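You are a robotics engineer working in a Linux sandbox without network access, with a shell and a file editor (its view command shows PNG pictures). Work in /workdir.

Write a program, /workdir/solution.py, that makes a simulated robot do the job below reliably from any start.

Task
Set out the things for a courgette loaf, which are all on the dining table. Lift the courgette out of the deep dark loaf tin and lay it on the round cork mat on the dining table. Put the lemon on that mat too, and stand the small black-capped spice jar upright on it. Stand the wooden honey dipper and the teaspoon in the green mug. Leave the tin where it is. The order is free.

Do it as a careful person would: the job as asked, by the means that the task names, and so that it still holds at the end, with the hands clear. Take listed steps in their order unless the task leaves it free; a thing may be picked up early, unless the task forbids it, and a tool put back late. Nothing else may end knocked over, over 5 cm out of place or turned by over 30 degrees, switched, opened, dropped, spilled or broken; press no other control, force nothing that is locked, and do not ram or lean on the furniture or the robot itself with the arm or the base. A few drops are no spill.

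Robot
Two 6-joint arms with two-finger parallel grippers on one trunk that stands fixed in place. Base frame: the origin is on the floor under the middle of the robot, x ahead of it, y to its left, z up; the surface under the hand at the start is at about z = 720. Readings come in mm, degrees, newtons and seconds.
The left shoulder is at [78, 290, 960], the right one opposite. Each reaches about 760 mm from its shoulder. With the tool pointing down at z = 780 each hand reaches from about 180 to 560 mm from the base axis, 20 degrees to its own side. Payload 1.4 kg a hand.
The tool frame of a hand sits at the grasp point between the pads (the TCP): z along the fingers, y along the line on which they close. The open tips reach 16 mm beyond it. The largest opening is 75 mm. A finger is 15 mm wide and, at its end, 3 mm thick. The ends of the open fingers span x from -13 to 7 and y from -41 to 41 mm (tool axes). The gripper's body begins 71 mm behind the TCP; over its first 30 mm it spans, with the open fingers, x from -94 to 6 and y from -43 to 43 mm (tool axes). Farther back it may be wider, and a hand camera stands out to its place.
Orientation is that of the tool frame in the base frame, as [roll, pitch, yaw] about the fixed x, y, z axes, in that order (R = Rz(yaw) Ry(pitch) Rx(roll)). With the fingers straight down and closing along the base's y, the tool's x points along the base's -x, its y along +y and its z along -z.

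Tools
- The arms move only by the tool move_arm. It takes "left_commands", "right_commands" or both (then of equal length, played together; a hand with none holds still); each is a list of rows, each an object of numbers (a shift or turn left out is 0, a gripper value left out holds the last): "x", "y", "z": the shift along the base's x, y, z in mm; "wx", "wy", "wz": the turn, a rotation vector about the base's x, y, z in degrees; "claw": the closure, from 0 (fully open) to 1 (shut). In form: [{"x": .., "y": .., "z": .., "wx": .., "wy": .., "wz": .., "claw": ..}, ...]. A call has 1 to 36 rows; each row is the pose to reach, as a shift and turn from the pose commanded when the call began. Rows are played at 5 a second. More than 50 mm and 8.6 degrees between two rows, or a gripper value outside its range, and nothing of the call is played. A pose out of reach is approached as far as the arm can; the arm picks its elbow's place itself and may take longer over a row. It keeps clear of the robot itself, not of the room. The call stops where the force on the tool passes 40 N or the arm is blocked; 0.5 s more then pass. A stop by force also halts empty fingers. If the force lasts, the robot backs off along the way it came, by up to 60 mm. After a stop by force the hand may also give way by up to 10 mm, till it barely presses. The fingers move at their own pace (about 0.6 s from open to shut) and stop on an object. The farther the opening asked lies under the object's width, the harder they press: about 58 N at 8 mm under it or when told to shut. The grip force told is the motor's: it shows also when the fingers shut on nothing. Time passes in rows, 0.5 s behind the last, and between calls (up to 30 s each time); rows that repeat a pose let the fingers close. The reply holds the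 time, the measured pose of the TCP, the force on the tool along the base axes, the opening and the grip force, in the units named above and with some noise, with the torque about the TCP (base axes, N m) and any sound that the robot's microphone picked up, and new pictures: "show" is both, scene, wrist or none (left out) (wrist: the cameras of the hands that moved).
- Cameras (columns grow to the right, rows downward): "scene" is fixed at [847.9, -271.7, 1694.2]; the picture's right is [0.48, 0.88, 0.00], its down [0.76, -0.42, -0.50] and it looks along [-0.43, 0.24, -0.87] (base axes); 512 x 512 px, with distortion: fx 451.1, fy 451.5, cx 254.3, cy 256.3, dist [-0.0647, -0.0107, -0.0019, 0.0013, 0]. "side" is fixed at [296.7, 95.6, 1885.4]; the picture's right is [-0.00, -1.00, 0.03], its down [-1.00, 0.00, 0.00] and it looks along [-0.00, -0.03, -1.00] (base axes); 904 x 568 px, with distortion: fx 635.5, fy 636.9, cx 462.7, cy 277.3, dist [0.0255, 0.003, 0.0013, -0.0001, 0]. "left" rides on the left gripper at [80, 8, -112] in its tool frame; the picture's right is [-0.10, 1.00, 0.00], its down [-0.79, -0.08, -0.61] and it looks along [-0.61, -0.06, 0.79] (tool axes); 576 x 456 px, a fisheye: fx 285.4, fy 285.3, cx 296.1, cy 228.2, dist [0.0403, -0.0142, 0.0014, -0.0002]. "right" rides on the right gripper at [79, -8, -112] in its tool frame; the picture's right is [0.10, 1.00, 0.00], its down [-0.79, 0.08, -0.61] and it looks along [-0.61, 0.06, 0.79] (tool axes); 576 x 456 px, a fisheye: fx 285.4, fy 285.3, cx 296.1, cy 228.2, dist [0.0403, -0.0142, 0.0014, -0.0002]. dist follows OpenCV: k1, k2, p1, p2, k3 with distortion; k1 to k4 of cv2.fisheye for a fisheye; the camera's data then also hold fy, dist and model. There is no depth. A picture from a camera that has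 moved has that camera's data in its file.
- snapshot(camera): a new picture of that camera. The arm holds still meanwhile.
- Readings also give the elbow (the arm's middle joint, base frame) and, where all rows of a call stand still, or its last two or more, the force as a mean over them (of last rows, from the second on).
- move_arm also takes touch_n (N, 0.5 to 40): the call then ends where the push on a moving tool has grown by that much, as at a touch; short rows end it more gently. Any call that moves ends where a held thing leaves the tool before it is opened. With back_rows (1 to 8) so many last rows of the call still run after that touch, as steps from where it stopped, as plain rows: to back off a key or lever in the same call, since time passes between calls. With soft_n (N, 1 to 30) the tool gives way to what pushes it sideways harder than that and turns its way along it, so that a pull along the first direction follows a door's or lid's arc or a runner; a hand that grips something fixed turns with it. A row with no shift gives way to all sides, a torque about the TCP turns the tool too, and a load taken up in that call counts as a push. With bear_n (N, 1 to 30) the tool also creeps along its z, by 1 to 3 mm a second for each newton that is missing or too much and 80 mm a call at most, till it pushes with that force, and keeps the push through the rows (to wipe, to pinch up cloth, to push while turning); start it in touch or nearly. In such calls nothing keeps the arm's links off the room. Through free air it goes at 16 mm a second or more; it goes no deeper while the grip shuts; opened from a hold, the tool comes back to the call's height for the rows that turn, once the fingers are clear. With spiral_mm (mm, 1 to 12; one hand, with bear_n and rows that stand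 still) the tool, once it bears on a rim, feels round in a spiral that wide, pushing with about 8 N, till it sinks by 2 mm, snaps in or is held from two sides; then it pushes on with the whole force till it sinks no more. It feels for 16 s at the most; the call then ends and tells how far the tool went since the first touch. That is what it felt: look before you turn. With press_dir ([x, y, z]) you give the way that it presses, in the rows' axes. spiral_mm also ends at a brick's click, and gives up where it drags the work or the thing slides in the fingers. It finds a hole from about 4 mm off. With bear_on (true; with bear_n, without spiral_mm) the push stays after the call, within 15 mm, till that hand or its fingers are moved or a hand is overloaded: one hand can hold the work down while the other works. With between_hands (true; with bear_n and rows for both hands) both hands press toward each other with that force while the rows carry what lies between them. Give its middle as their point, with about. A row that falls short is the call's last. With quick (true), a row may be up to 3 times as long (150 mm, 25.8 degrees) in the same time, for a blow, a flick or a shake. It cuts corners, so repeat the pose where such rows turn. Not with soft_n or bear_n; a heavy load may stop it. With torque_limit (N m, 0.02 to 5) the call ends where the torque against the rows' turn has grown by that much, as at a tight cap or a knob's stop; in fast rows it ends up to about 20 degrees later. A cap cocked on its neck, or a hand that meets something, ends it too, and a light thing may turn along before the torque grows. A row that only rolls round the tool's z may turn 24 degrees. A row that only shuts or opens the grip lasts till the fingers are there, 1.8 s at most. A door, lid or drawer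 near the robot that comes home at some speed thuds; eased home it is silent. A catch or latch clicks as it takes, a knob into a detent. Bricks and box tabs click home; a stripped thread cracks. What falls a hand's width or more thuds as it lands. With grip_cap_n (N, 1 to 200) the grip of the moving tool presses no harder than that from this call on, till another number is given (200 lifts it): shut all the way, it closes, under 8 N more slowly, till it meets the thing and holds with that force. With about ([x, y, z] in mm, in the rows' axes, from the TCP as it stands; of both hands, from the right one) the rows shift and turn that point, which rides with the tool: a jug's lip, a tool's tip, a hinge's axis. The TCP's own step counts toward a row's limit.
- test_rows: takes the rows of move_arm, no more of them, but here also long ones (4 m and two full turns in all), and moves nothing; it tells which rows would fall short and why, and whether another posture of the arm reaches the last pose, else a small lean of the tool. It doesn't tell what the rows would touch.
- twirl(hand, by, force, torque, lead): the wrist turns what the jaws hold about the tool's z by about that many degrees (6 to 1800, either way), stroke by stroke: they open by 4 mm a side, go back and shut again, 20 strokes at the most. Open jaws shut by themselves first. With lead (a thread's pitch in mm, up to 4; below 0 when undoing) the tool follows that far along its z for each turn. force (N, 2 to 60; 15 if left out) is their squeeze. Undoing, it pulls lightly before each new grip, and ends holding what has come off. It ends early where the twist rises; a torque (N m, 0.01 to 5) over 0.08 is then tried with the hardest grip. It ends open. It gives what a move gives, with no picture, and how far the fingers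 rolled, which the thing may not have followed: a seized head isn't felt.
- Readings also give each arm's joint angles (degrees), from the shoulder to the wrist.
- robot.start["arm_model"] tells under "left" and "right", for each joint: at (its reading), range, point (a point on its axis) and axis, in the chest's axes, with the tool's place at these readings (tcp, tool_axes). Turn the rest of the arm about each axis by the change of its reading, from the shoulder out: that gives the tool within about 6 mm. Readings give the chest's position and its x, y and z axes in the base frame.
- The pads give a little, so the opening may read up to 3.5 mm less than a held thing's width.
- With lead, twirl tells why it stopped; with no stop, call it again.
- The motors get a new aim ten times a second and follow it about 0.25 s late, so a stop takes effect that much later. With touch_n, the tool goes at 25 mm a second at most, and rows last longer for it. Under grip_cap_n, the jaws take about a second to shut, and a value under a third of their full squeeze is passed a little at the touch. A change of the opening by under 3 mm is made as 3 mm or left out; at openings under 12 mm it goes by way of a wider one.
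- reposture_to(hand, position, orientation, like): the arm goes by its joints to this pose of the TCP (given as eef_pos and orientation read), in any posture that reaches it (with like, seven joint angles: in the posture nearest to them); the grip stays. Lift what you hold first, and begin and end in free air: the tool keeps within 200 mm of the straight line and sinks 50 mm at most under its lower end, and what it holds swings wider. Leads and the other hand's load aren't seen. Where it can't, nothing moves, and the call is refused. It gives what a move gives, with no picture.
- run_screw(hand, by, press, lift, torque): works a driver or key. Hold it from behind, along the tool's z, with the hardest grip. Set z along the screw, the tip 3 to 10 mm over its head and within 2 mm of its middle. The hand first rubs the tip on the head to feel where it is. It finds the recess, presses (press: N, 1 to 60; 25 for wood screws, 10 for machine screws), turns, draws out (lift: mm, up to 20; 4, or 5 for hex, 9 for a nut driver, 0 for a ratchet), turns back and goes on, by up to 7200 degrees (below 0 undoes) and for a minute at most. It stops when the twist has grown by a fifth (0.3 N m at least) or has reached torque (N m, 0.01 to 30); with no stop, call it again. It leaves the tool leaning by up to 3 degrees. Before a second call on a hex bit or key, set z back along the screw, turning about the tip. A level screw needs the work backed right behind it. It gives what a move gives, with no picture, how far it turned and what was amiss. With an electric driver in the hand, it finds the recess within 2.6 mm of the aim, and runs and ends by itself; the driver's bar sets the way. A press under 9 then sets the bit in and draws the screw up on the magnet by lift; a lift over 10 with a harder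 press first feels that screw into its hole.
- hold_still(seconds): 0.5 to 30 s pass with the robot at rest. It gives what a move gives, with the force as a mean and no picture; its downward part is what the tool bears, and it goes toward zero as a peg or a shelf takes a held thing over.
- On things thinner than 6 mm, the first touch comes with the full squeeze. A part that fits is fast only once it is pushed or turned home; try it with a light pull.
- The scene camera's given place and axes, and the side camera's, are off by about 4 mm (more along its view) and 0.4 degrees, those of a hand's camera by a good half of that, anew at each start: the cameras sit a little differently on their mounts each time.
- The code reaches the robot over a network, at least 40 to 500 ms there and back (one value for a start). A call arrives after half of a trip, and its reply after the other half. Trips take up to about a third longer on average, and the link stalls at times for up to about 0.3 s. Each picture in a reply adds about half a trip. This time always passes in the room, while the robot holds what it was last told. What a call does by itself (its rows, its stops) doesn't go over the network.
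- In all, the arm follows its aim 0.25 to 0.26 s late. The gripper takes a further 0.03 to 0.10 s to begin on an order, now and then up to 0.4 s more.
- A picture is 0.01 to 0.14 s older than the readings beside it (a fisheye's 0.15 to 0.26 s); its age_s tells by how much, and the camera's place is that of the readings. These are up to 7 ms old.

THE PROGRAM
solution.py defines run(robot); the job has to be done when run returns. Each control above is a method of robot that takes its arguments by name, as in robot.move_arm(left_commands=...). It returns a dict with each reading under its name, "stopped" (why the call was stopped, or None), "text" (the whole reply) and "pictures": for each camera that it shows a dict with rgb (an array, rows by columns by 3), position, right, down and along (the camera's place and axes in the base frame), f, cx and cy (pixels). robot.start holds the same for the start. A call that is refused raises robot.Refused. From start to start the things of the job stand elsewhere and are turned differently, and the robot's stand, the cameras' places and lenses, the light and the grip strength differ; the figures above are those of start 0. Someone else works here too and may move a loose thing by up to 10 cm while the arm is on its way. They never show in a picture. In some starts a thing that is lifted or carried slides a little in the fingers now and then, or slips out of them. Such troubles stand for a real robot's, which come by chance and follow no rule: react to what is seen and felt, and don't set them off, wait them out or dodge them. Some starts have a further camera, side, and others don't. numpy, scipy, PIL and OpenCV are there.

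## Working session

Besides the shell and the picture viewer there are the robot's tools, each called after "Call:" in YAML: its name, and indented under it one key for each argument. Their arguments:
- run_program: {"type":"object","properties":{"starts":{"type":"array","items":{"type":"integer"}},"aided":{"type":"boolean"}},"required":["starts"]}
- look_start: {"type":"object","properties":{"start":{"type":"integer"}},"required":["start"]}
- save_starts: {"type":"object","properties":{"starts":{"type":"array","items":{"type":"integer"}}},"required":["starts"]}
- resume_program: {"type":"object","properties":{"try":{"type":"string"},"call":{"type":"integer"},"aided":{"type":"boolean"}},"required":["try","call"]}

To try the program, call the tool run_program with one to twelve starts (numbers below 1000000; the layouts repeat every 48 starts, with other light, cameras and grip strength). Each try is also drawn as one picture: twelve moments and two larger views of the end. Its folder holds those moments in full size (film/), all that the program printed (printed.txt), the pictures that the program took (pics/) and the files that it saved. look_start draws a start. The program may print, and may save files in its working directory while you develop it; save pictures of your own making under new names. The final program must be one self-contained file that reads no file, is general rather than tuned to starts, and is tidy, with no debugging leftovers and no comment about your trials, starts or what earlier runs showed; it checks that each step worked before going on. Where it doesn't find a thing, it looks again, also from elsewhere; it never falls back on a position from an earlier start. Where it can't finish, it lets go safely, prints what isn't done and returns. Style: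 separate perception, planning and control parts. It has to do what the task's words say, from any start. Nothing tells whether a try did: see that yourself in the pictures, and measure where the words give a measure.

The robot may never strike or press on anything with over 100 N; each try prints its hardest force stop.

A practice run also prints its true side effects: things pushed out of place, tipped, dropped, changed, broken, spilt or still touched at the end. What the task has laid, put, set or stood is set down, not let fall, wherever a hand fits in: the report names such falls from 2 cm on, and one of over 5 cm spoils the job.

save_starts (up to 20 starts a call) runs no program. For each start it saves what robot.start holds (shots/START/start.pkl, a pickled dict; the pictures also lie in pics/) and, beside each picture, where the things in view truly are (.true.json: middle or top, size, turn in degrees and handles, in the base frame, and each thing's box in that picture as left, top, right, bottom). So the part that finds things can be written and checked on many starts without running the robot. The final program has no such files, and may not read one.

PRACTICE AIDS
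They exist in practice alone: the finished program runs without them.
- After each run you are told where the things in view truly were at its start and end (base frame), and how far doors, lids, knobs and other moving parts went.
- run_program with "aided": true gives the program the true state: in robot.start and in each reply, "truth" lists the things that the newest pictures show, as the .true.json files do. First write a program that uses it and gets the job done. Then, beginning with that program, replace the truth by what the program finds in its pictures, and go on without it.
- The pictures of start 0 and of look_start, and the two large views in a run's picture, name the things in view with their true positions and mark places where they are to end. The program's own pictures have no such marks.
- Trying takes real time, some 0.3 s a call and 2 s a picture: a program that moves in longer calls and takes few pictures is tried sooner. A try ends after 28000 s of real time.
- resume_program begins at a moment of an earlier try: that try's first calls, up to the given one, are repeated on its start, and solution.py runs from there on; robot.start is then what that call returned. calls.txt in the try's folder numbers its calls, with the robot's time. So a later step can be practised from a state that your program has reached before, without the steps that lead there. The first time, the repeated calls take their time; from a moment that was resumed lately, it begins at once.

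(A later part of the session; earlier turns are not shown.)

```bash
cd /workdir/dev; cat parts/p0_geometry.py
```

```text
"""Set out the things for a courgette loaf.

The file has five parts: geometry (rotations, cameras, the arm, the shapes of
the things), perception (where the hands and the things truly are), planning
(grasps, places and paths), control (driving an arm) and the job itself.
Lengths are in mm, angles in degrees, all in the robot's base frame.
"""
import copy
from contextlib import suppress
from dataclasses import dataclass, replace
from itertools import product

import cv2
import numpy as np
from scipy.optimize import minimize
from scipy.spatial.transform import Rotation

# ----------------------------------------------------------------------------
# Geometry
# ----------------------------------------------------------------------------

X, Y, Z = np.eye(3)
TABLE_Z = 720.0
MAT_Z = 726.0
MAT_RADIUS = 180.0


def dot(a, b):
    return np.einsum("...i,...i", a, b)


def length(v):
    return np.sqrt(dot(v, v))


def unit(v):
    v = np.asarray(v, float)
    return v / np.maximum(length(v), 1e-9)[..., None]


def rotation(vector):
    """Rotation matrices of rotation vectors."""
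    vector = np.asarray(vector, float)
    matrices = Rotation.from_rotvec(vector.reshape(-1, 3), degrees=True).as_matrix()
    return matrices.reshape(vector.shape[:-1] + (3, 3))


def turn(axis, angle):
    return rotation(axis * np.asarray(angle, float)[..., None])


def rotation_vector(matrix):
    return Rotation.from_matrix(matrix).as_rotvec(degrees=True)


def apply(matrix, v):
    return (matrix @ np.asarray(v, float)[..., None])[..., 0]


def transposed(matrix):
    return np.swapaxes(matrix, -1, -2)


def heading(angle):
    angle = np.radians(angle)
    return np.stack([np.cos(angle), np.sin(angle), np.zeros_like(angle)], -1)


def azimuth(v):
    return np.degrees(np.arctan2(v[..., 1], v[..., 0]))


def angle_between(a, b):
    return np.degrees(np.arccos(np.clip(dot(unit(a), unit(b)), -1, 1)))


def grid(*values):
    """Every combination of the values, as one flat array for each argument."""
    return [g.ravel() for g in np.meshgrid(*[np.asarray(v, float) for v in values], indexing="ij")]


def pairs(first, second):
    """Every pair of indices into two arrays of these lengths."""
    return np.divmod(np.arange(first * second), second)


def circle(centre, radius, z, count):
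    """Points of a level circle and their outward normals."""
    normals = heading(np.arange(count) * 360.0 / count)
    return np.array([centre[0], centre[1], z]) + radius * normals, normals


@dataclass
class Pose:
    """A position and an orientation, or arrays of them."""
    p: np.ndarray
    R: np.ndarray

    def __getitem__(self, index):
        return Pose(self.p[index], self.R[index])

    def __mul__(self, other):
        return Pose(self.p + apply(self.R, other.p), self.R @ other.R)

    def inverse(self):
        return Pose(-apply(transposed(self.R), self.p), transposed(self.R))

    def shifted(self, shift):
        p = self.p + shift
        return Pose(p, np.broadcast_to(self.R, p.shape + (3,)))

    def nudged(self, change):
        """Shifted and turned a little (three values each), along its own axes."""
        return self * Pose(change[:3], rotation(change[3:]))

    def place(self, points):
        """Points given in this frame, in the base frame."""
        return self.p[..., None, :] + points @ transposed(self.R)

    def towards(self, other, parts):
        """Poses on the straight way to another pose."""
        parts = np.asarray(parts, float)[:, None]
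        swing = rotation_vector(other.R @ self.R.T)
        return Pose(self.p + parts * (other.p - self.p), rotation(parts * swing) @ self.R)


class Camera:
    """A picture with its lens and its pose."""

    def __init__(self, picture):
        self.rgb = np.asarray(picture["rgb"])
        axes = np.array([picture["right"], picture["down"], picture["along"]], float).T
        self.pose = Pose(np.array(picture["position"], float), Rotation.from_matrix(axes).as_matrix())
        self.focal = np.array([picture["f"], picture.get("fy", picture["f"])], float)
        self.middle = np.array([picture["cx"], picture["cy"]], float)
        self.dist = np.append(np.array(picture.get("dist", []), float), np.zeros(5))[:5]
        self.fisheye = picture.get("model") == "fisheye"

    def at(self, pose):
        moved = copy.copy(self)
        moved.pose = pose
        return moved

    def reduced(self, scale):
        small = copy.copy(self)
        small.rgb = cv2.resize(self.rgb, None, fx=scale, fy=scale, interpolation=cv2.INTER_AREA)
        small.focal, small.middle = scale * self.focal, scale * (self.middle + 0.5) - 0.5
        return small

    def window(self, centre, size, scale):
        """A square part of the picture, magnified, and the function that cuts it from a like image."""
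        shift = (size - 1) / 2 - scale * centre
        warp = np.column_stack([scale * np.eye(2), shift])
        part = copy.copy(self)
        part.rgb = cv2.warpAffine(cv2.GaussianBlur(self.rgb, (0, 0), 0.4 / min(scale, 1)), warp, (size, size),
                                  borderMode=cv2.BORDER_REPLICATE)
        part.focal, part.middle = scale * self.focal, scale * self.middle + shift
        return part, lambda mask: cv2.warpAffine(mask.astype(np.float32), warp, (size, size)) > 0.99

    def _fisheye_gain(self, angle):
        k, a = self.dist, angle * angle
        return 1 + a * (k[0] + a * (k[1] + a * (k[2] + a * k[3])))

    def _distorted(self, x, y):
        k1, k2, p1, p2, k3 = self.dist
        r = np.minimum(x * x + y * y, 1.5)
        gain = 1 + r * (k1 + r * (k2 + r * k3))
        return np.stack([x * gain + 2 * p1 * x * y + p2 * (r + 2 * x * x),
                         y * gain + 2 * p2 * x * y + p1 * (r + 2 * y * y)], -1)

    def project(self, points):
        local = (points - self.pose.p) @ self.pose.R
        if self.fisheye:
            radius = length(local[..., :2]) + 1e-9
            angle = np.arctan2(radius, local[..., 2])
            flat = local[..., :2] * (angle * self._fisheye_gain(np.minimum(angle, 1.6)) / radius)[..., None]
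        else:
            depth = np.maximum(local[..., 2], 1.0)
            flat = self._distorted(local[..., 0] / depth, local[..., 1] / depth)
        return flat * self.focal + self.middle

    def rays(self, pixels):
        flat = (np.asarray(pixels, float) - self.middle) / self.focal
        if self.fisheye:
            radius = angle = length(flat) + 1e-9
            for _ in range(4):
                angle = radius / self._fisheye_gain(angle)
            local = np.concatenate([flat * (np.sin(angle) / radius)[..., None], np.cos(angle)[..., None]], -1)
        else:
            ideal = flat
            for _ in range(6):
                ideal = ideal + flat - self._distorted(ideal[..., 0], ideal[..., 1])
            local = unit(np.concatenate([ideal, np.ones_like(ideal[..., :1])], -1))
        return local @ self.pose.R.T

    def on_plane(self, pixels, z):
        """Where the pixels' rays meet a level plane; far away if they miss it."""
        rays = self.rays(pixels)
        return self.pose.p + rays * ((z - self.pose.p[2]) / np.minimum(rays[..., 2], -1e-3))[..., None]

    def shows(self, pixels, border=3):
        height, width = self.rgb.shape[:2]
        inside = ((pixels >= border) & (pixels <= np.array([width, height]) - 1 - border)).all(-1)
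        if self.fisheye:
            inside &= length((pixels - self.middle) / self.focal) < 1.06
        return inside

    def pixels(self):
        height, width = self.rgb.shape[:2]
        return np.stack(np.meshgrid(np.arange(width), np.arange(height)), -1).astype(float)


# The arm. Its joints are azimuth, shoulder, elbow, wrist pitch, wrist yaw and
# roll, counted alike on both sides; at zero it points straight up.
SIDE = {"left": 1, "right": -1}
SHOULDER_OFFSET = 20.0
UPPER_ARM = 264.0
FOREARM = np.array([-60.0, 0.0, 245.0])
WRIST_LINK = 74.0
WRIST_TO_TCP = np.array([44.0, 0.0, 166.3])
JOINT_LOW = np.array([-145.0, -85.0, 38.0, -87.0, -75.0, -117.0])
JOINT_HIGH = np.array([145.0, 115.0, 165.0, 87.0, 75.0, 117.0])
FULL_OPENING = 75.0
PINCH = np.array([-4.0, 0.0, 10.0])


class Linkage:
    """An arm's links on its base, which may be a little off its nominal place."""

    def __init__(self, side, base_error=np.zeros(6)):
        self.side = side
        self.base = Pose(np.array([60.0, 300.0 * SIDE[side], 960.0]), np.eye(3)).nudged(base_error)

    def frames(self, q):
        """The elbow, the frame behind the wrist's pitch joint, and the tool."""
        frame = self.base.R @ turn(Z, q[..., 0])
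        shoulder = self.base.p + SHOULDER_OFFSET * frame[..., 0]
        elbow = shoulder + UPPER_ARM * (frame @ turn(Y, q[..., 1]))[..., 2]
        wrist = Pose(elbow + frame @ turn(Y, q[..., 1] + q[..., 2]) @ FOREARM, frame @ turn(Y, q[..., 1:4].sum(-1)))
        axes = wrist.R @ turn(X, q[..., 4]) @ turn(Z, q[..., 5])
        return elbow, wrist, Pose(wrist.p + WRIST_LINK * wrist.R[..., 2] + axes @ WRIST_TO_TCP, axes)

    def tool(self, q):
        return self.frames(q)[2]

    def joints(self, tool):
        """Inverse kinematics with the elbow up; NaN where the pose is out of reach."""
        tool = self.base.inverse() * tool
        centre = tool.p - tool.R @ WRIST_TO_TCP
        swing = np.arctan2(centre[..., 1], centre[..., 0])
        outward = heading(np.degrees(swing))
        fingers = tool.R[..., 2]
        pitch = np.arctan2(dot(fingers, outward), fingers[..., 2]) % (2 * np.pi)
        yaw = np.arcsin(np.clip(-dot(fingers, np.cross(Z, outward)), -1, 1))
        yaw_axis = outward * np.cos(pitch)[..., None] - Z * np.sin(pitch)[..., None]
        roll = np.arctan2(-dot(yaw_axis, tool.R[..., 1]), dot(yaw_axis, tool.R[..., 0]))
        out = length(centre[..., :2]) - SHOULDER_OFFSET - WRIST_LINK * np.sin(pitch)
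        up = centre[..., 2] - WRIST_LINK * np.cos(pitch)
        forearm = length(FOREARM)
        cosine = (out ** 2 + up ** 2 - UPPER_ARM ** 2 - forearm ** 2) / (2 * UPPER_ARM * forearm)
        bend = np.arccos(np.where(np.abs(cosine) <= 1, cosine, np.nan))
        shoulder = np.arctan2(out, up) - np.arctan2(forearm * np.sin(bend), UPPER_ARM + forearm * np.cos(bend))
        elbow = bend - np.arctan2(FOREARM[0], FOREARM[2])
        return np.degrees(np.stack([swing, shoulder, elbow, pitch - shoulder - elbow, yaw, roll], -1))

    def torques(self, q, load):
        """Roughly what each joint bears, in N m, with a load in kg."""
        elbow, wrist, tool = self.frames(q + np.vstack([np.zeros(6), np.eye(6)]))
        hand = tool.p + tool.R @ np.array([-40.0, 0.0, -110.0])
        moment = (1.2 * elbow + wrist.p + 1.1 * hand + load * tool.p)[:, 2]
        return (moment[1:] - moment[0]) * 9.81e-3 / np.radians(1)

    def balls(self, q):
        """Centres and radii of balls that cover the hand's body, the wrist and the forearm."""
        elbow, wrist, tool = self.frames(q)
        body = body_balls(self.side)
        motors = np.array([[-45, 0, WRIST_LINK, 40], [-72, 0, WRIST_LINK, 40], [0, 0, 35, 42], [0, 0, 0, 52]])
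        forearm = elbow[..., None, :] + np.array([[0.3], [0.55], [0.8]]) * (wrist.p - elbow)[..., None, :]
        centres = np.concatenate([tool.place(body[:, :3]), wrist.place(motors[:, :3]), forearm], -2)
        return centres, np.concatenate([body[:, 3], motors[:, 3], [55.0] * 3])


NOMINAL = {side: Linkage(side) for side in SIDE}

# A finger, from its tip back: z, the least and greatest x, and its thickness.
FINGER_SECTIONS = np.array([[16, -6, 4, 2.5], [0, -20, 6, 4], [-12, -29, 6, 6], [-30, -43, 6, 13],
                            [-42, -52, 6, 19], [-53, -94, 6, 23], [-68, -94, 6, 23]], float)


def finger_corners(opening, sign):
    """The corners of one finger's sections, in the tool frame."""
    return np.array([[(x, sign * (opening / 2 + y), z) for x in (back, front) for y in (0, thickness)]
                     for z, back, front, thickness in FINGER_SECTIONS])


def _finger_cover():
    """Balls (x, y, z, radius) that cover one finger of a shut hand."""
    balls = []
    for z in (14, 7, 0, -9, -18, -28, -40):
        back, front, thickness = (np.interp(-z, -FINGER_SECTIONS[:, 0], FINGER_SECTIONS[:, k]) for k in (1, 2, 3))
        radius = max(thickness / 2, 1.5)
        balls += [(x, thickness / 2, z, radius) for x in np.linspace(back + radius, front - radius, 2 if z > -9 else 3)]
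    return np.array(balls + [(x, 11.5, -61, 12.5) for x in (-4, -24, -44, -64, -84)])


FINGER_COVER = _finger_cover()


def finger_balls(opening):
    """Centres in the tool frame and radii of balls that cover both fingers."""
    one = FINGER_COVER[:, :3] + np.asarray(opening, float)[..., None, None] / 2 * Y
    return np.concatenate([one, one * [1, -1, 1]], -2), np.tile(FINGER_COVER[:, 3], 2)


def body_balls(side):
    """Balls that cover the rest of the hand and its camera."""
    balls = [(x, y, -83, 17) for x in (-8, -32, -56, -80) for y in (-29, 0, 29)]
    balls += [(-44, 0, z, 34) for z in (-112, -139, -166)]
    balls += [(x, 8 * SIDE[side], -120, radius) for x, radius in ((5, 10), (30, 10), (55, 10), (84, 19))]
    return np.array(balls, float)


# The things, as outlines turned about their axis: (place along it, radius).
OUTLINES = {name: np.array(outline, float) for name, outline in {
    "courgette": [(-104, 11), (-98, 19.5), (-70, 23.5), (0, 21.5), (55, 19.5), (78, 15.5), (91, 9.5), (104, 5)],
    "lemon": [(-39, 5), (-31, 17), (-22, 23.8), (-11, 27.6), (0, 28.8), (11, 27.6), (22, 23.8), (31, 17), (39, 5)],
    "orange": [(-35, 8), (-29, 22), (-17, 33.5), (0, 38), (17, 33.5), (29, 22), (35, 8)],
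    "jar": [(-42.5, 21), (9, 22), (23, 16), (25.5, 18.5), (42.5, 18.5)],
    "dipper": [(-70, 2), (-64, 4.2), (22, 3.6), (35, 8), (39, 11), (57, 11.5), (66, 5.5), (70, 2)],
    "spoon": [(-70, 3), (-64, 4.4), (20, 2.3), (27, 5), (35, 12), (47, 14.8), (60, 12), (70, 4)],
    "mug": [(-44, 36), (-38, 37.5), (44, 38)],
    "mat": [(-3, MAT_RADIUS), (3, MAT_RADIUS)],
}.items()}
UTENSILS = ("spoon", "dipper")
TIN_RIM = np.array([125.0, 65.0, 35.0])
TIN_BOTTOM = TABLE_Z + 4
TIN_FLOOR = np.array([100.0, 42.0])
TIN_FLARE = np.array([15.0, 13.0])
TIN_OVERHANG = 16.0
MUG_INNER_RADIUS = 34.5
MUG_FLOOR = TABLE_Z + 6
MUG_RIM = TABLE_Z + 88
MUG_HANDLE = np.array([[28, 48, 9], [24, 64, 9], [10, 71, 9], [-6, 71, 9], [-22, 62, 9]], float)
BEAM_CENTRE = np.array([46.5, 0.0, 828.5])
BEAM_HALF = np.array([120.0, 431.0, 30.0])


@dataclass
class Thing:
    """A thing's middle, its axis and a direction across it: that of the mug's
    handle, or of the width of the spoon's bowl or of the tin."""
    name: str
    centre: np.ndarray
    axis: np.ndarray
    across: np.ndarray

    @classmethod
    def at(cls, name, frame):
        return cls(name, frame.p, frame.R[:, 0], frame.R[:, 1])

    @property
    def outline(self):
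        return OUTLINES[self.name]

    @property
    def upright(self):
        return self.axis[2] > 0.9

    @property
    def head(self):
        """The middle of a utensil's head."""
        return self.centre + 50 * self.axis

    @property
    def size(self):
        """The radius of a ball round it."""
        return {"tin": length(TIN_RIM), "mug": 88.0}.get(self.name) or length(self.outline).max()

    def radius_at(self, along):
        return np.interp(along, *self.outline.T)

    def frame(self):
        return Pose(self.centre, np.stack([self.axis, self.across, np.cross(self.axis, self.across)], -1))

    def moved(self, pose):
        """This thing, given in the pose's frame, in the base frame."""
        return Thing.at(self.name, pose * self.frame())

    def ends(self):
        return self.centre + np.outer(self.outline[[0, -1], 0], self.axis)

    def balls(self):
        """Balls (place along the axis, radius) that fill the thing."""
        end = self.outline[-1, 0]
        along = np.linspace(-end, end, 15)[1:-1]
        return along, np.minimum(self.radius_at(along), end - np.abs(along) + 2)

    def lowest(self):
        along, radius = self.outline.T
        if self.name == "spoon":
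            radius = radius * 0.45
        return (self.centre[2] + along * self.axis[2] - radius * length(self.axis[:2])).min()

    def highest(self):
        if self.name == "tin":
            return self.centre[2] + TIN_RIM[2]
        along, radius = self.outline.T
        return (self.centre[2] + along * self.axis[2] + radius * length(self.axis[:2])).max()

    def resting(self, z):
        return replace(self, centre=self.centre + Z * (z - self.lowest()))

    def distance(self, points):
        """How far the points are outside the thing."""
        if self.name == "tin":
            local = np.abs((points - self.centre) @ self.frame().R)
            height = points[..., 2] - TIN_BOTTOM
            hollow = (TIN_FLOOR + TIN_FLARE * (height / 66)[..., None] - local[..., :2]).min(-1)
            return np.maximum(box_distance(local - TIN_RIM), np.minimum(hollow, height))
        along = (points - self.centre) @ self.axis
        across = np.sqrt(np.maximum(dot(points - self.centre, points - self.centre) - along ** 2, 0))
        radial = across - self.radius_at(along)
        if self.name == "mug":
            radial = np.maximum(radial, MUG_INNER_RADIUS - across)
        distance = box_distance(np.stack([radial, np.abs(along) - self.outline[-1, 0]], -1))
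        if self.name == "mug":
            for up, out, radius in MUG_HANDLE:
                distance = np.minimum(distance, length(points - self.centre - up * Z - out * self.across) - radius)
        return distance


@dataclass
class Capsule:
    """A rounded rod."""
    first: np.ndarray
    last: np.ndarray
    radius: float

    def distance(self, points):
        way = self.last - self.first
        part = np.clip((points - self.first) @ way / (way @ way), 0, 1)
        return length(points - self.first - part[..., None] * way) - self.radius


def box_distance(excess):
    return length(np.maximum(excess, 0)) + np.minimum(excess.max(-1), 0)


def behind_box(eye, points, centre, half):
    """Whether a box stands between the eye and the points."""
    way = points - eye + 1e-9
    first, second = ((centre + sign * half - eye) / way for sign in (-1, 1))
    enters, leaves = np.minimum(first, second).max(-1), np.maximum(first, second).min(-1)
    return (enters < leaves) & (enters < 1) & (leaves > 0)


def behind_beam(eye, points):
    return behind_box(eye, points, BEAM_CENTRE, BEAM_HALF - 1)


def lying(name, xy, direction, z=TABLE_Z):
    """A thing at rest on its side; the dipper's thick head lifts that end."""
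    axis = unit(heading(direction) + (0.068 if name == "dipper" else 0.0) * Z)
    thing = Thing(name, np.array([xy[0], xy[1], z + TIN_RIM[2]]), axis, heading(direction + 90))
    return thing if name == "tin" else thing.resting(z)


def standing(name, xy, direction=0.0, z=TABLE_Z):
    return Thing(name, np.array([xy[0], xy[1], z]), Z, heading(direction)).resting(z)
```

```bash
cd /workdir/dev; cat parts/p1b_masks.py; sed -n 1,300p parts/p1c_things.py
```

```text
def fill(mask, pixels, value=1):
    """Fills the convex hull of the pixels."""
    corners = np.rint(np.clip(pixels, -2000, 2000) * 16).astype(np.int32).reshape(-1, 2)
    cv2.fillConvexPoly(mask, cv2.convexHull(corners), value, cv2.LINE_8, 4)


def hand_mask(mounted, opening):
    """What its own hand hides from a camera, given in the tool's frame."""
    mask = np.zeros(mounted.rgb.shape[:2], np.uint8)
    for sign in (-1, 1):
        sections = mounted.project(finger_corners(opening, sign))
        for pair in zip(sections, sections[1:]):
            fill(mask, np.array(pair))
    mask[int(mounted.project(np.array([6.0, 0.0, -56.0]))[1]):] = 1
    return grown(mask, 4)


def arms_mask(camera, arms):
    """What the arms (linkage, joints and opening) hide from a camera."""
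    mask = np.zeros(camera.rgb.shape[:2], np.uint8)
    for linkage, q, opening in arms:
        elbow, wrist, tool = linkage.frames(q)
        centres, radii = linkage.balls(q)
        links = np.vstack([np.linspace(linkage.base.p, elbow, 6), np.linspace(elbow, wrist.p, 6)])
        centres, radii = np.vstack([centres, links]), np.append(radii, [55.0] * len(links))
        sizes = camera.focal[0] * radii / np.maximum((centres - camera.pose.p) @ camera.pose.R[:, 2], 60)
        for pixel, size in zip(np.clip(camera.project(centres), -2000, 2000), sizes):
            cv2.circle(mask, (round(pixel[0]), round(pixel[1])), int(size) + 2, 1, -1)
        for sign in (-1, 1):
            fill(mask, camera.project(tool.place(finger_corners(opening, sign).reshape(-1, 3))))
    return grown(mask, 1)


# ----------------------------------------------------------------------------
# Perception: the things
# ----------------------------------------------------------------------------

# The parts of a thing: one in its telling colour, a utensil's handle, the
# tin's rim, a part with no telling colour, and a hollow.
COLOURED, HANDLE, RIM, PLAIN, HOLLOW = range(1, 6)
PART_LEVELS = np.array([0, 1, 1, 1, 0.6, 2] + [0] * 250, np.float32)

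# The hue and the chroma of the coloured things against the marble's white,
# each as a range with soft ends.
TINTS = {"courgette": ((-45, -32, -8, 0), (0.22, 0.38, 2, 3)),
         "lemon": ((-4, 0, 11, 14), (0.35, 0.7, 4, 5)),
         "orange": ((11, 14, 55, 62), (0.42, 0.6, 3, 4)),
         "mug": ((-70, -55, -27, -18), (0.05, 0.12, 0.33, 0.45)),
         "dipper": ((22, 28, 41, 46), (0.1, 0.2, 0.58, 0.7))}

# The things in the order of looking, with the weights of colour and of edges
# under which a good match scores about one.
WEIGHTS = {"tin": (0.4, 2.2), "mug": (0.8, 0.8), "orange": (0.75, 0.75), "lemon": (0.75, 0.75),
           "courgette": (0.75, 0.75), "jar": (0.8, 1.2), "dipper": (0.75, 0.75), "spoon": (1.15, 1.35)}
FOUND, STILL_THERE = 0.62, 0.42

# The things whose parts or blurred outlines may pass for another.
LOOKALIKES = {"spoon": set(WEIGHTS), "jar": {"tin"}, "dipper": {"courgette", "lemon", "orange", "jar"}}

# Changes of a pose from which a fit may start.
NO_CHANGE = np.zeros((1, 3))
SWERVES = np.column_stack(grid([0], np.arange(-8, 9, 4), np.arange(-14, 15, 7)))
SCATTER = np.column_stack(grid([-10, 0, 10], np.arange(-16, 17, 8), np.arange(-16, 17, 8)))
HANDLE_TURNS = np.column_stack(grid([0], [0], np.arange(-180, 180, 12)))


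def _pieces(name):
    """A thing as convex pieces (what each shows, its corners) in the order of painting.
    They are a millimetre too thin, since painting adds their outline."""
    ring = heading(np.arange(16) * 22.5)[:, [2, 0, 1]]

    def turned(part, outline):
        rings = [along * X + (radius - 1) * ring for along, radius in outline]
        if name == "spoon":
            rings = [r * [1, 1, 0.3] + np.interp(r[0, 0], [-70, -48, 20, 47], [-4, -5, 6, -1]) * Z for r in rings]
        return [(part, np.vstack(pair)) for pair in zip(rings, rings[1:])]

    def boxed(part, *levels):
        sections = [[(cut * x, side * width * y, z) for x, y, z in levels for side in (-1, 1)]
                    for cut, width in zip([-1, -0.92, -0.3, 0.3, 0.92, 1], [0.88, 1, 1, 1, 1, 0.88])]
        return [(part, np.vstack(pair)) for pair in zip(sections, sections[1:])]

    if name == "tin":
        return (boxed(COLOURED, (106, 45, -35), (117, 56.5, 35)) + boxed(RIM, (122.5, 58.5, 28), (122.5, 58.5, 35))
                + boxed(HOLLOW, (115, 54.5, 35)))
    if name == "jar":
        return turned(PLAIN, [(-39.5, 19), (10, 19)]) + turned(COLOURED, [(24.5, 18.5), (41.5, 18.5)])
    if name == "mug":
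        knots = np.array([(30, 36, 0), (28, 62, 0), (14, 71, 0), (-10, 69, 0), (-22, 60, 0), (-24, 36, 0)])
        knobs = knots[:, None] + 4.5 * np.vstack([np.eye(3), -np.eye(3)])
        return ([(COLOURED, np.vstack(pair)) for pair in zip(knobs, knobs[1:])]
                + turned(COLOURED, [(-44, 34.5), (44, 38.5)]) + turned(HOLLOW, [(44, 36.5), (44, 36.5)]))
    if name in UTENSILS:
        return turned(HANDLE, OUTLINES[name][:3]) + turned(COLOURED, OUTLINES[name][2:])
    return turned(COLOURED, OUTLINES[name])


PIECES = {name: _pieces(name) for name in WEIGHTS}
CORNERS = {name: np.vstack([points for _, points in pieces]) for name, pieces in PIECES.items()}


def paint(thing, project, shape):
    """A picture of what the thing's parts show."""
    image, pixels = np.zeros(shape[:2], np.uint8), project(thing.frame().place(CORNERS[thing.name]))
    for part, points in PIECES[thing.name]:
        fill(image, pixels[:len(points)], part)
        pixels = pixels[len(points):]
    return image


def ramp(values, zero, one):
    return np.clip((values - zero) / (one - zero), 0, 1)


def average(image, region):
    return image[region].sum() / (np.count_nonzero(region) + 1)


def disc(diameter):
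    return cv2.getStructuringElement(cv2.MORPH_ELLIPSE, (2 * max(round(diameter / 2), 1) + 1,) * 2)


def evidence(name, colours, known, pixels_per_mm):
    """How much each pixel looks like the thing, from 0 to 1."""
    light, red, blue = cv2.split(colours.astype(np.float32))
    hue, chroma = np.degrees(np.arctan2(red, -blue)), np.hypot(red, blue)
    if name in TINTS:
        return np.prod([ramp(values, *ends[:2]) * ramp(values, *ends[:1:-1])
                        for values, ends in zip((hue, chroma), TINTS[name])], 0)
    if name == "tin":
        return ramp(light, -0.35, -0.85)
    if name == "jar":
        return ramp(light, -0.7, -1.4) * ramp(chroma, 0.35, 0.2)
    widest, unknown = disc(10 * pixels_per_mm), np.float32(5) * ~known
    dark, bright = (cv2.morphologyEx(sign * light - unknown, cv2.MORPH_BLACKHAT, widest) for sign in (1, -1))
    return ramp(np.maximum(dark, 2 * bright), 0.05, 0.25) * ramp(chroma, 0.3, 0.2)


def doubled_slopes(image):
    """The squared slopes of an image as vectors at twice their angle, and the length of these."""
    x, y = cv2.Sobel(image, -1, 1, 0, scale=0.125), cv2.Sobel(image, -1, 0, 1, scale=0.125)
    return x * x - y * y, 2 * x * y, x * x + y * y


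class View:
    """A camera's picture, with masks of what is free of the robot and of what lies behind it."""

    def __init__(self, name, camera, hidden, calibration):
        self.name, self.camera, self.hidden = name, camera, hidden
        self.points = points = camera.on_plane(camera.pixels(), TABLE_Z)
        from_mat = length(points[..., :2] - calibration.part("mat"))
        self.free = camera.shows(camera.pixels()) & ~hidden & ~grown(behind_beam(camera.pose.p, points), 2)
        self.table = self.free & (calibration.edge_room(points[..., :2]) > 3)
        self.marble = self.table & (from_mat > MAT_RADIUS + 12)
        self.mat_rim = grown(np.abs(from_mat - MAT_RADIUS + 2) < 10, 1)
        self.white = None
        self.painted = {}

    def parts(self, thing):
        """The thing as this camera would see it. The tin may reach round the camera, so it is traced."""
        if self.painted.get(thing.name, [None])[0] is not thing:
            parts = np.zeros(self.free.shape, np.uint8)
            if thing.name == "tin":
                axes = thing.frame().R
                eye, points = ((p - thing.centre) @ axes for p in (self.camera.pose.p, self.points[::2, ::2]))
                walls, rim, hollow = (behind_box(eye, points, z * Z, np.array(half)) for z, half in (
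                    (0, (112, 51, 35)), (22, (124, 61, 13)), (35, (115, 54, 0.1))))
                coarse = np.where(hollow, HOLLOW, (walls | rim) * COLOURED).astype(np.uint8)
                parts = cv2.resize(coarse, parts.shape[::-1], interpolation=cv2.INTER_NEAREST)
            elif (thing.centre - self.camera.pose.p) @ self.camera.pose.R[:, 2] > 0:
                parts = paint(thing, self.camera.project, parts.shape)
            self.painted[thing.name] = thing, parts
        return self.painted[thing.name][1]

    def tells_about(self, thing):
        """Whether a thing is in view, unless it is the tin from close by or the jar with its cap behind it."""
        to_eye = self.camera.pose.p - thing.centre
        if thing.name == "tin" and length(to_eye) < 1.6 * thing.size:
            return False
        if thing.name == "jar" and angle_between(to_eye, thing.axis) > 125:
            return False
        return (self.parts(thing) > 0)[self.free].sum() > 20

    def over_mug(self, mug):
        """Where a handle that stands out of the mug may show."""
        mask = np.zeros(self.free.shape, np.uint8)
        fill(mask, self.camera.project(np.vstack([circle(mug.centre, radius, MUG_RIM + up, 16)[0]
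                                                  for radius, up in ((36, 0), (68, 40))])))
        return mask > 0

    def sharpness(self, point):
        """Pixels for each millimetre at a point."""
        return self.camera.focal[0] / length(point - self.camera.pose.p)


class Sight:
    """What a view tells about a thing near the place where it is supposed to be."""

    SIZE = 140

    def __init__(self, view, thing, known):
        turns = turn(X, np.arange(0, 360, 60 if thing.name == "mug" else 360))
        pixels = view.camera.project(thing.frame().place(np.vstack(CORNERS[thing.name] @ turns)))
        sharpness = view.sharpness(thing.centre)
        scale = min(self.SIZE / (np.ptp(pixels, axis=0).max() + 50 * sharpness), 2.0)
        self.camera, cut = view.camera.window((pixels.min(0) + pixels.max(0)) / 2, self.SIZE, scale)
        self.known = cut(known)
        self.halo = disc(14 * scale * sharpness)
        self.weight = min(sharpness, 1.2)
        colours = log_colours(self.camera.rgb, 0.8) - view.white.astype(np.float32)
        self.likeness = (evidence(thing.name, colours, self.known, scale * sharpness) - 0.35) * self.known
        cosine, sine, square = (part @ np.float32([1, 2, 1]) for part in doubled_slopes(colours))
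        firmness = self.known / (cv2.dilate(square, disc(7)) + (0.025 / max(scale, 1)) ** 2)
        self.edges = cosine * firmness, sine * firmness
        self.area = np.count_nonzero(self._regions(thing)[0])

    def _regions(self, thing):
        """The thing's parts, and masks of those that show its colour."""
        parts = paint(thing, self.camera.project, self.known.shape)
        if thing.name == "tin":
            return parts, [(parts == COLOURED) | (parts == HOLLOW)]
        return parts, [parts == COLOURED, parts == HANDLE][:1 + (thing.name in UTENSILS)]

    def share(self, thing):
        """How much of the thing is in view."""
        parts, regions = self._regions(thing)
        return min(self.known[parts > 0].sum() / max(np.count_nonzero(parts), 0.85 * self.area, 1),
                   np.mean([average(self.known, region) for region in regions]))

    def agreement(self, thing):
        """How well the thing's colours and edges match the picture; at best about its share in view."""
        parts, regions = self._regions(thing)
        colour, inside = np.mean([average(self.likeness, region) for region in regions]), regions[0] | regions[-1]
        if thing.name != "tin":
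            around = cv2.dilate(inside.view(np.uint8), self.halo) > 0
            colour -= average(self.likeness, around & ~inside & (parts != PLAIN))
        cosine, sine, square = doubled_slopes(cv2.GaussianBlur(cv2.LUT(parts, PART_LEVELS), (3, 3), 0))
        edges = (np.vdot(cosine, self.edges[0]) + np.vdot(sine, self.edges[1])) / (square.sum() + 1e-6)
        return np.dot(WEIGHTS[thing.name], (colour, edges)) * min(np.count_nonzero(parts) / (0.85 * self.area + 1), 1)


@dataclass
class Match:
    """A thing fitted to sights: their whole agreement, the same for the part in view, and these parts."""
    thing: Thing
    sights: list
    merit: float
    quality: float
    shares: np.ndarray


def fit(sights, supposed, starts=NO_CHANGE, steps=(7.0, -2.5)):
    """The best match for a thing that is shifted and turned a little."""
    weights = np.array([sight.weight for sight in sights])

    def agreement(thing):
        return weights @ [sight.agreement(thing) for sight in sights]

    def cost(change):
        return 0.004 * np.log1p(change @ change / 25) - agreement(slid(supposed, change)) / weights.sum()

    change = min(starts, key=cost)
    for step in steps:
        simplex = change + step * np.vstack([np.zeros(3), np.eye(3)])
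        change = minimize(cost, change, method="Nelder-Mead",
                          options={"initial_simplex": simplex, "xatol": 0.6, "fatol": 0.004, "maxfev": 60}).x
    thing = slid(supposed, change)
    shares = np.array([sight.share(thing) for sight in sights])
    return Match(thing, sights, agreement(thing), agreement(thing) / (weights @ shares + 0.02), shares)


def slid(thing, change):
    """The thing shifted along and across itself, and turned so that its ends go about a given way."""
    swing = turn(Z, np.degrees(1.5 * change[2] / thing.size))
    centre = thing.centre + change[0] * np.cross(thing.across, Z) + change[1] * thing.across
    return Thing(thing.name, centre, swing @ thing.axis, swing @ thing.across)


def leaning(name, mug, foot, towards):
    """A utensil whose head stands at a place on the mug's floor while its handle lies on the rim."""
    foot = foot + (MUG_FLOOR + 2) * Z
    axis = unit(foot - (MUG_INNER_RADIUS - 2) * heading(towards) - MUG_RIM * Z)
    centre = mug.centre * [1, 1, 0] + foot - OUTLINES[name][-1, 0] * axis
    return Thing(name, centre, axis, unit(np.cross(Z, axis)))


class Backdrop:
    """What the scene camera showed before a thing came near. Against that, a
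    utensil can be told even in the hand or in the mug."""

    def __init__(self):
        self.view = self.colours = self.change = self.known = None

    def update(self, view, watched):
        """Takes in a view; round a watched thing it only notes what has changed."""
        colours, settled = log_colours(view.camera.rgb, 0.6), ~view.hidden
        if self.colours is None:
            self.colours = np.full_like(colours, np.nan)
        if watched:
            away = length(view.camera.pixels() - view.camera.project(watched.centre))
            settled &= away > 120 * view.sharpness(watched.centre)
        self.colours[settled] = colours[settled]
        change = np.abs(colours - self.colours).sum(-1)
        self.view, self.known = view, ~view.hidden & np.isfinite(change)
        self.change = ramp(np.nan_to_num(change), 0.08, 0.35) * self.known

    def forget(self, thing, mug):
        """Blanks the place from which a thing is taken, except where the mug's mouth is before it."""
        place = grown(self.view.parts(thing) > 0, 5)
        if mug:
            place &= self.view.parts(mug) != HOLLOW
        self.colours[place] = np.nan

    def _at(self, image, points):
        return sample(image, self.view.camera.project(points))

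    def _contrast(self, near, radius):
        """How much the change stands out in spots or lines of a radius."""
        sigma = radius * self.view.sharpness(near)
        fine, coarse = (masked_blur(self.change, self.known, size * sigma) for size in (1, 3))
        return (fine - coarse) * self.known

    def in_hand(self, load, tool):
        """A utensil, given in the tool's frame, as it has turned and slid between the fingertips."""
        pivot, swing, slide = grid(np.arange(-44, 45, 2), np.arange(-12, 13, 2), np.arange(-8, 29, 4))
        pinched = load.centre - load.axis * ((load.centre - PINCH) @ load.axis)
        turns = turn(Y, pivot) @ turn(unit(np.cross(load.axis, Y)), swing)
        centres = pinched + apply(turns, load.centre + np.outer(slide, load.axis) - pinched)
        frames = Pose(centres, turns @ load.frame().R)
        doubt = np.log1p((pivot / 6) ** 2) + (swing / 6) ** 2 + 1.5 * np.log1p((slide / 5) ** 2)
        head, handle = ((tool * frames).place(np.outer(np.arange(*along), X)) for along in ((38, 63, 6), (-68, 30, 7)))
```

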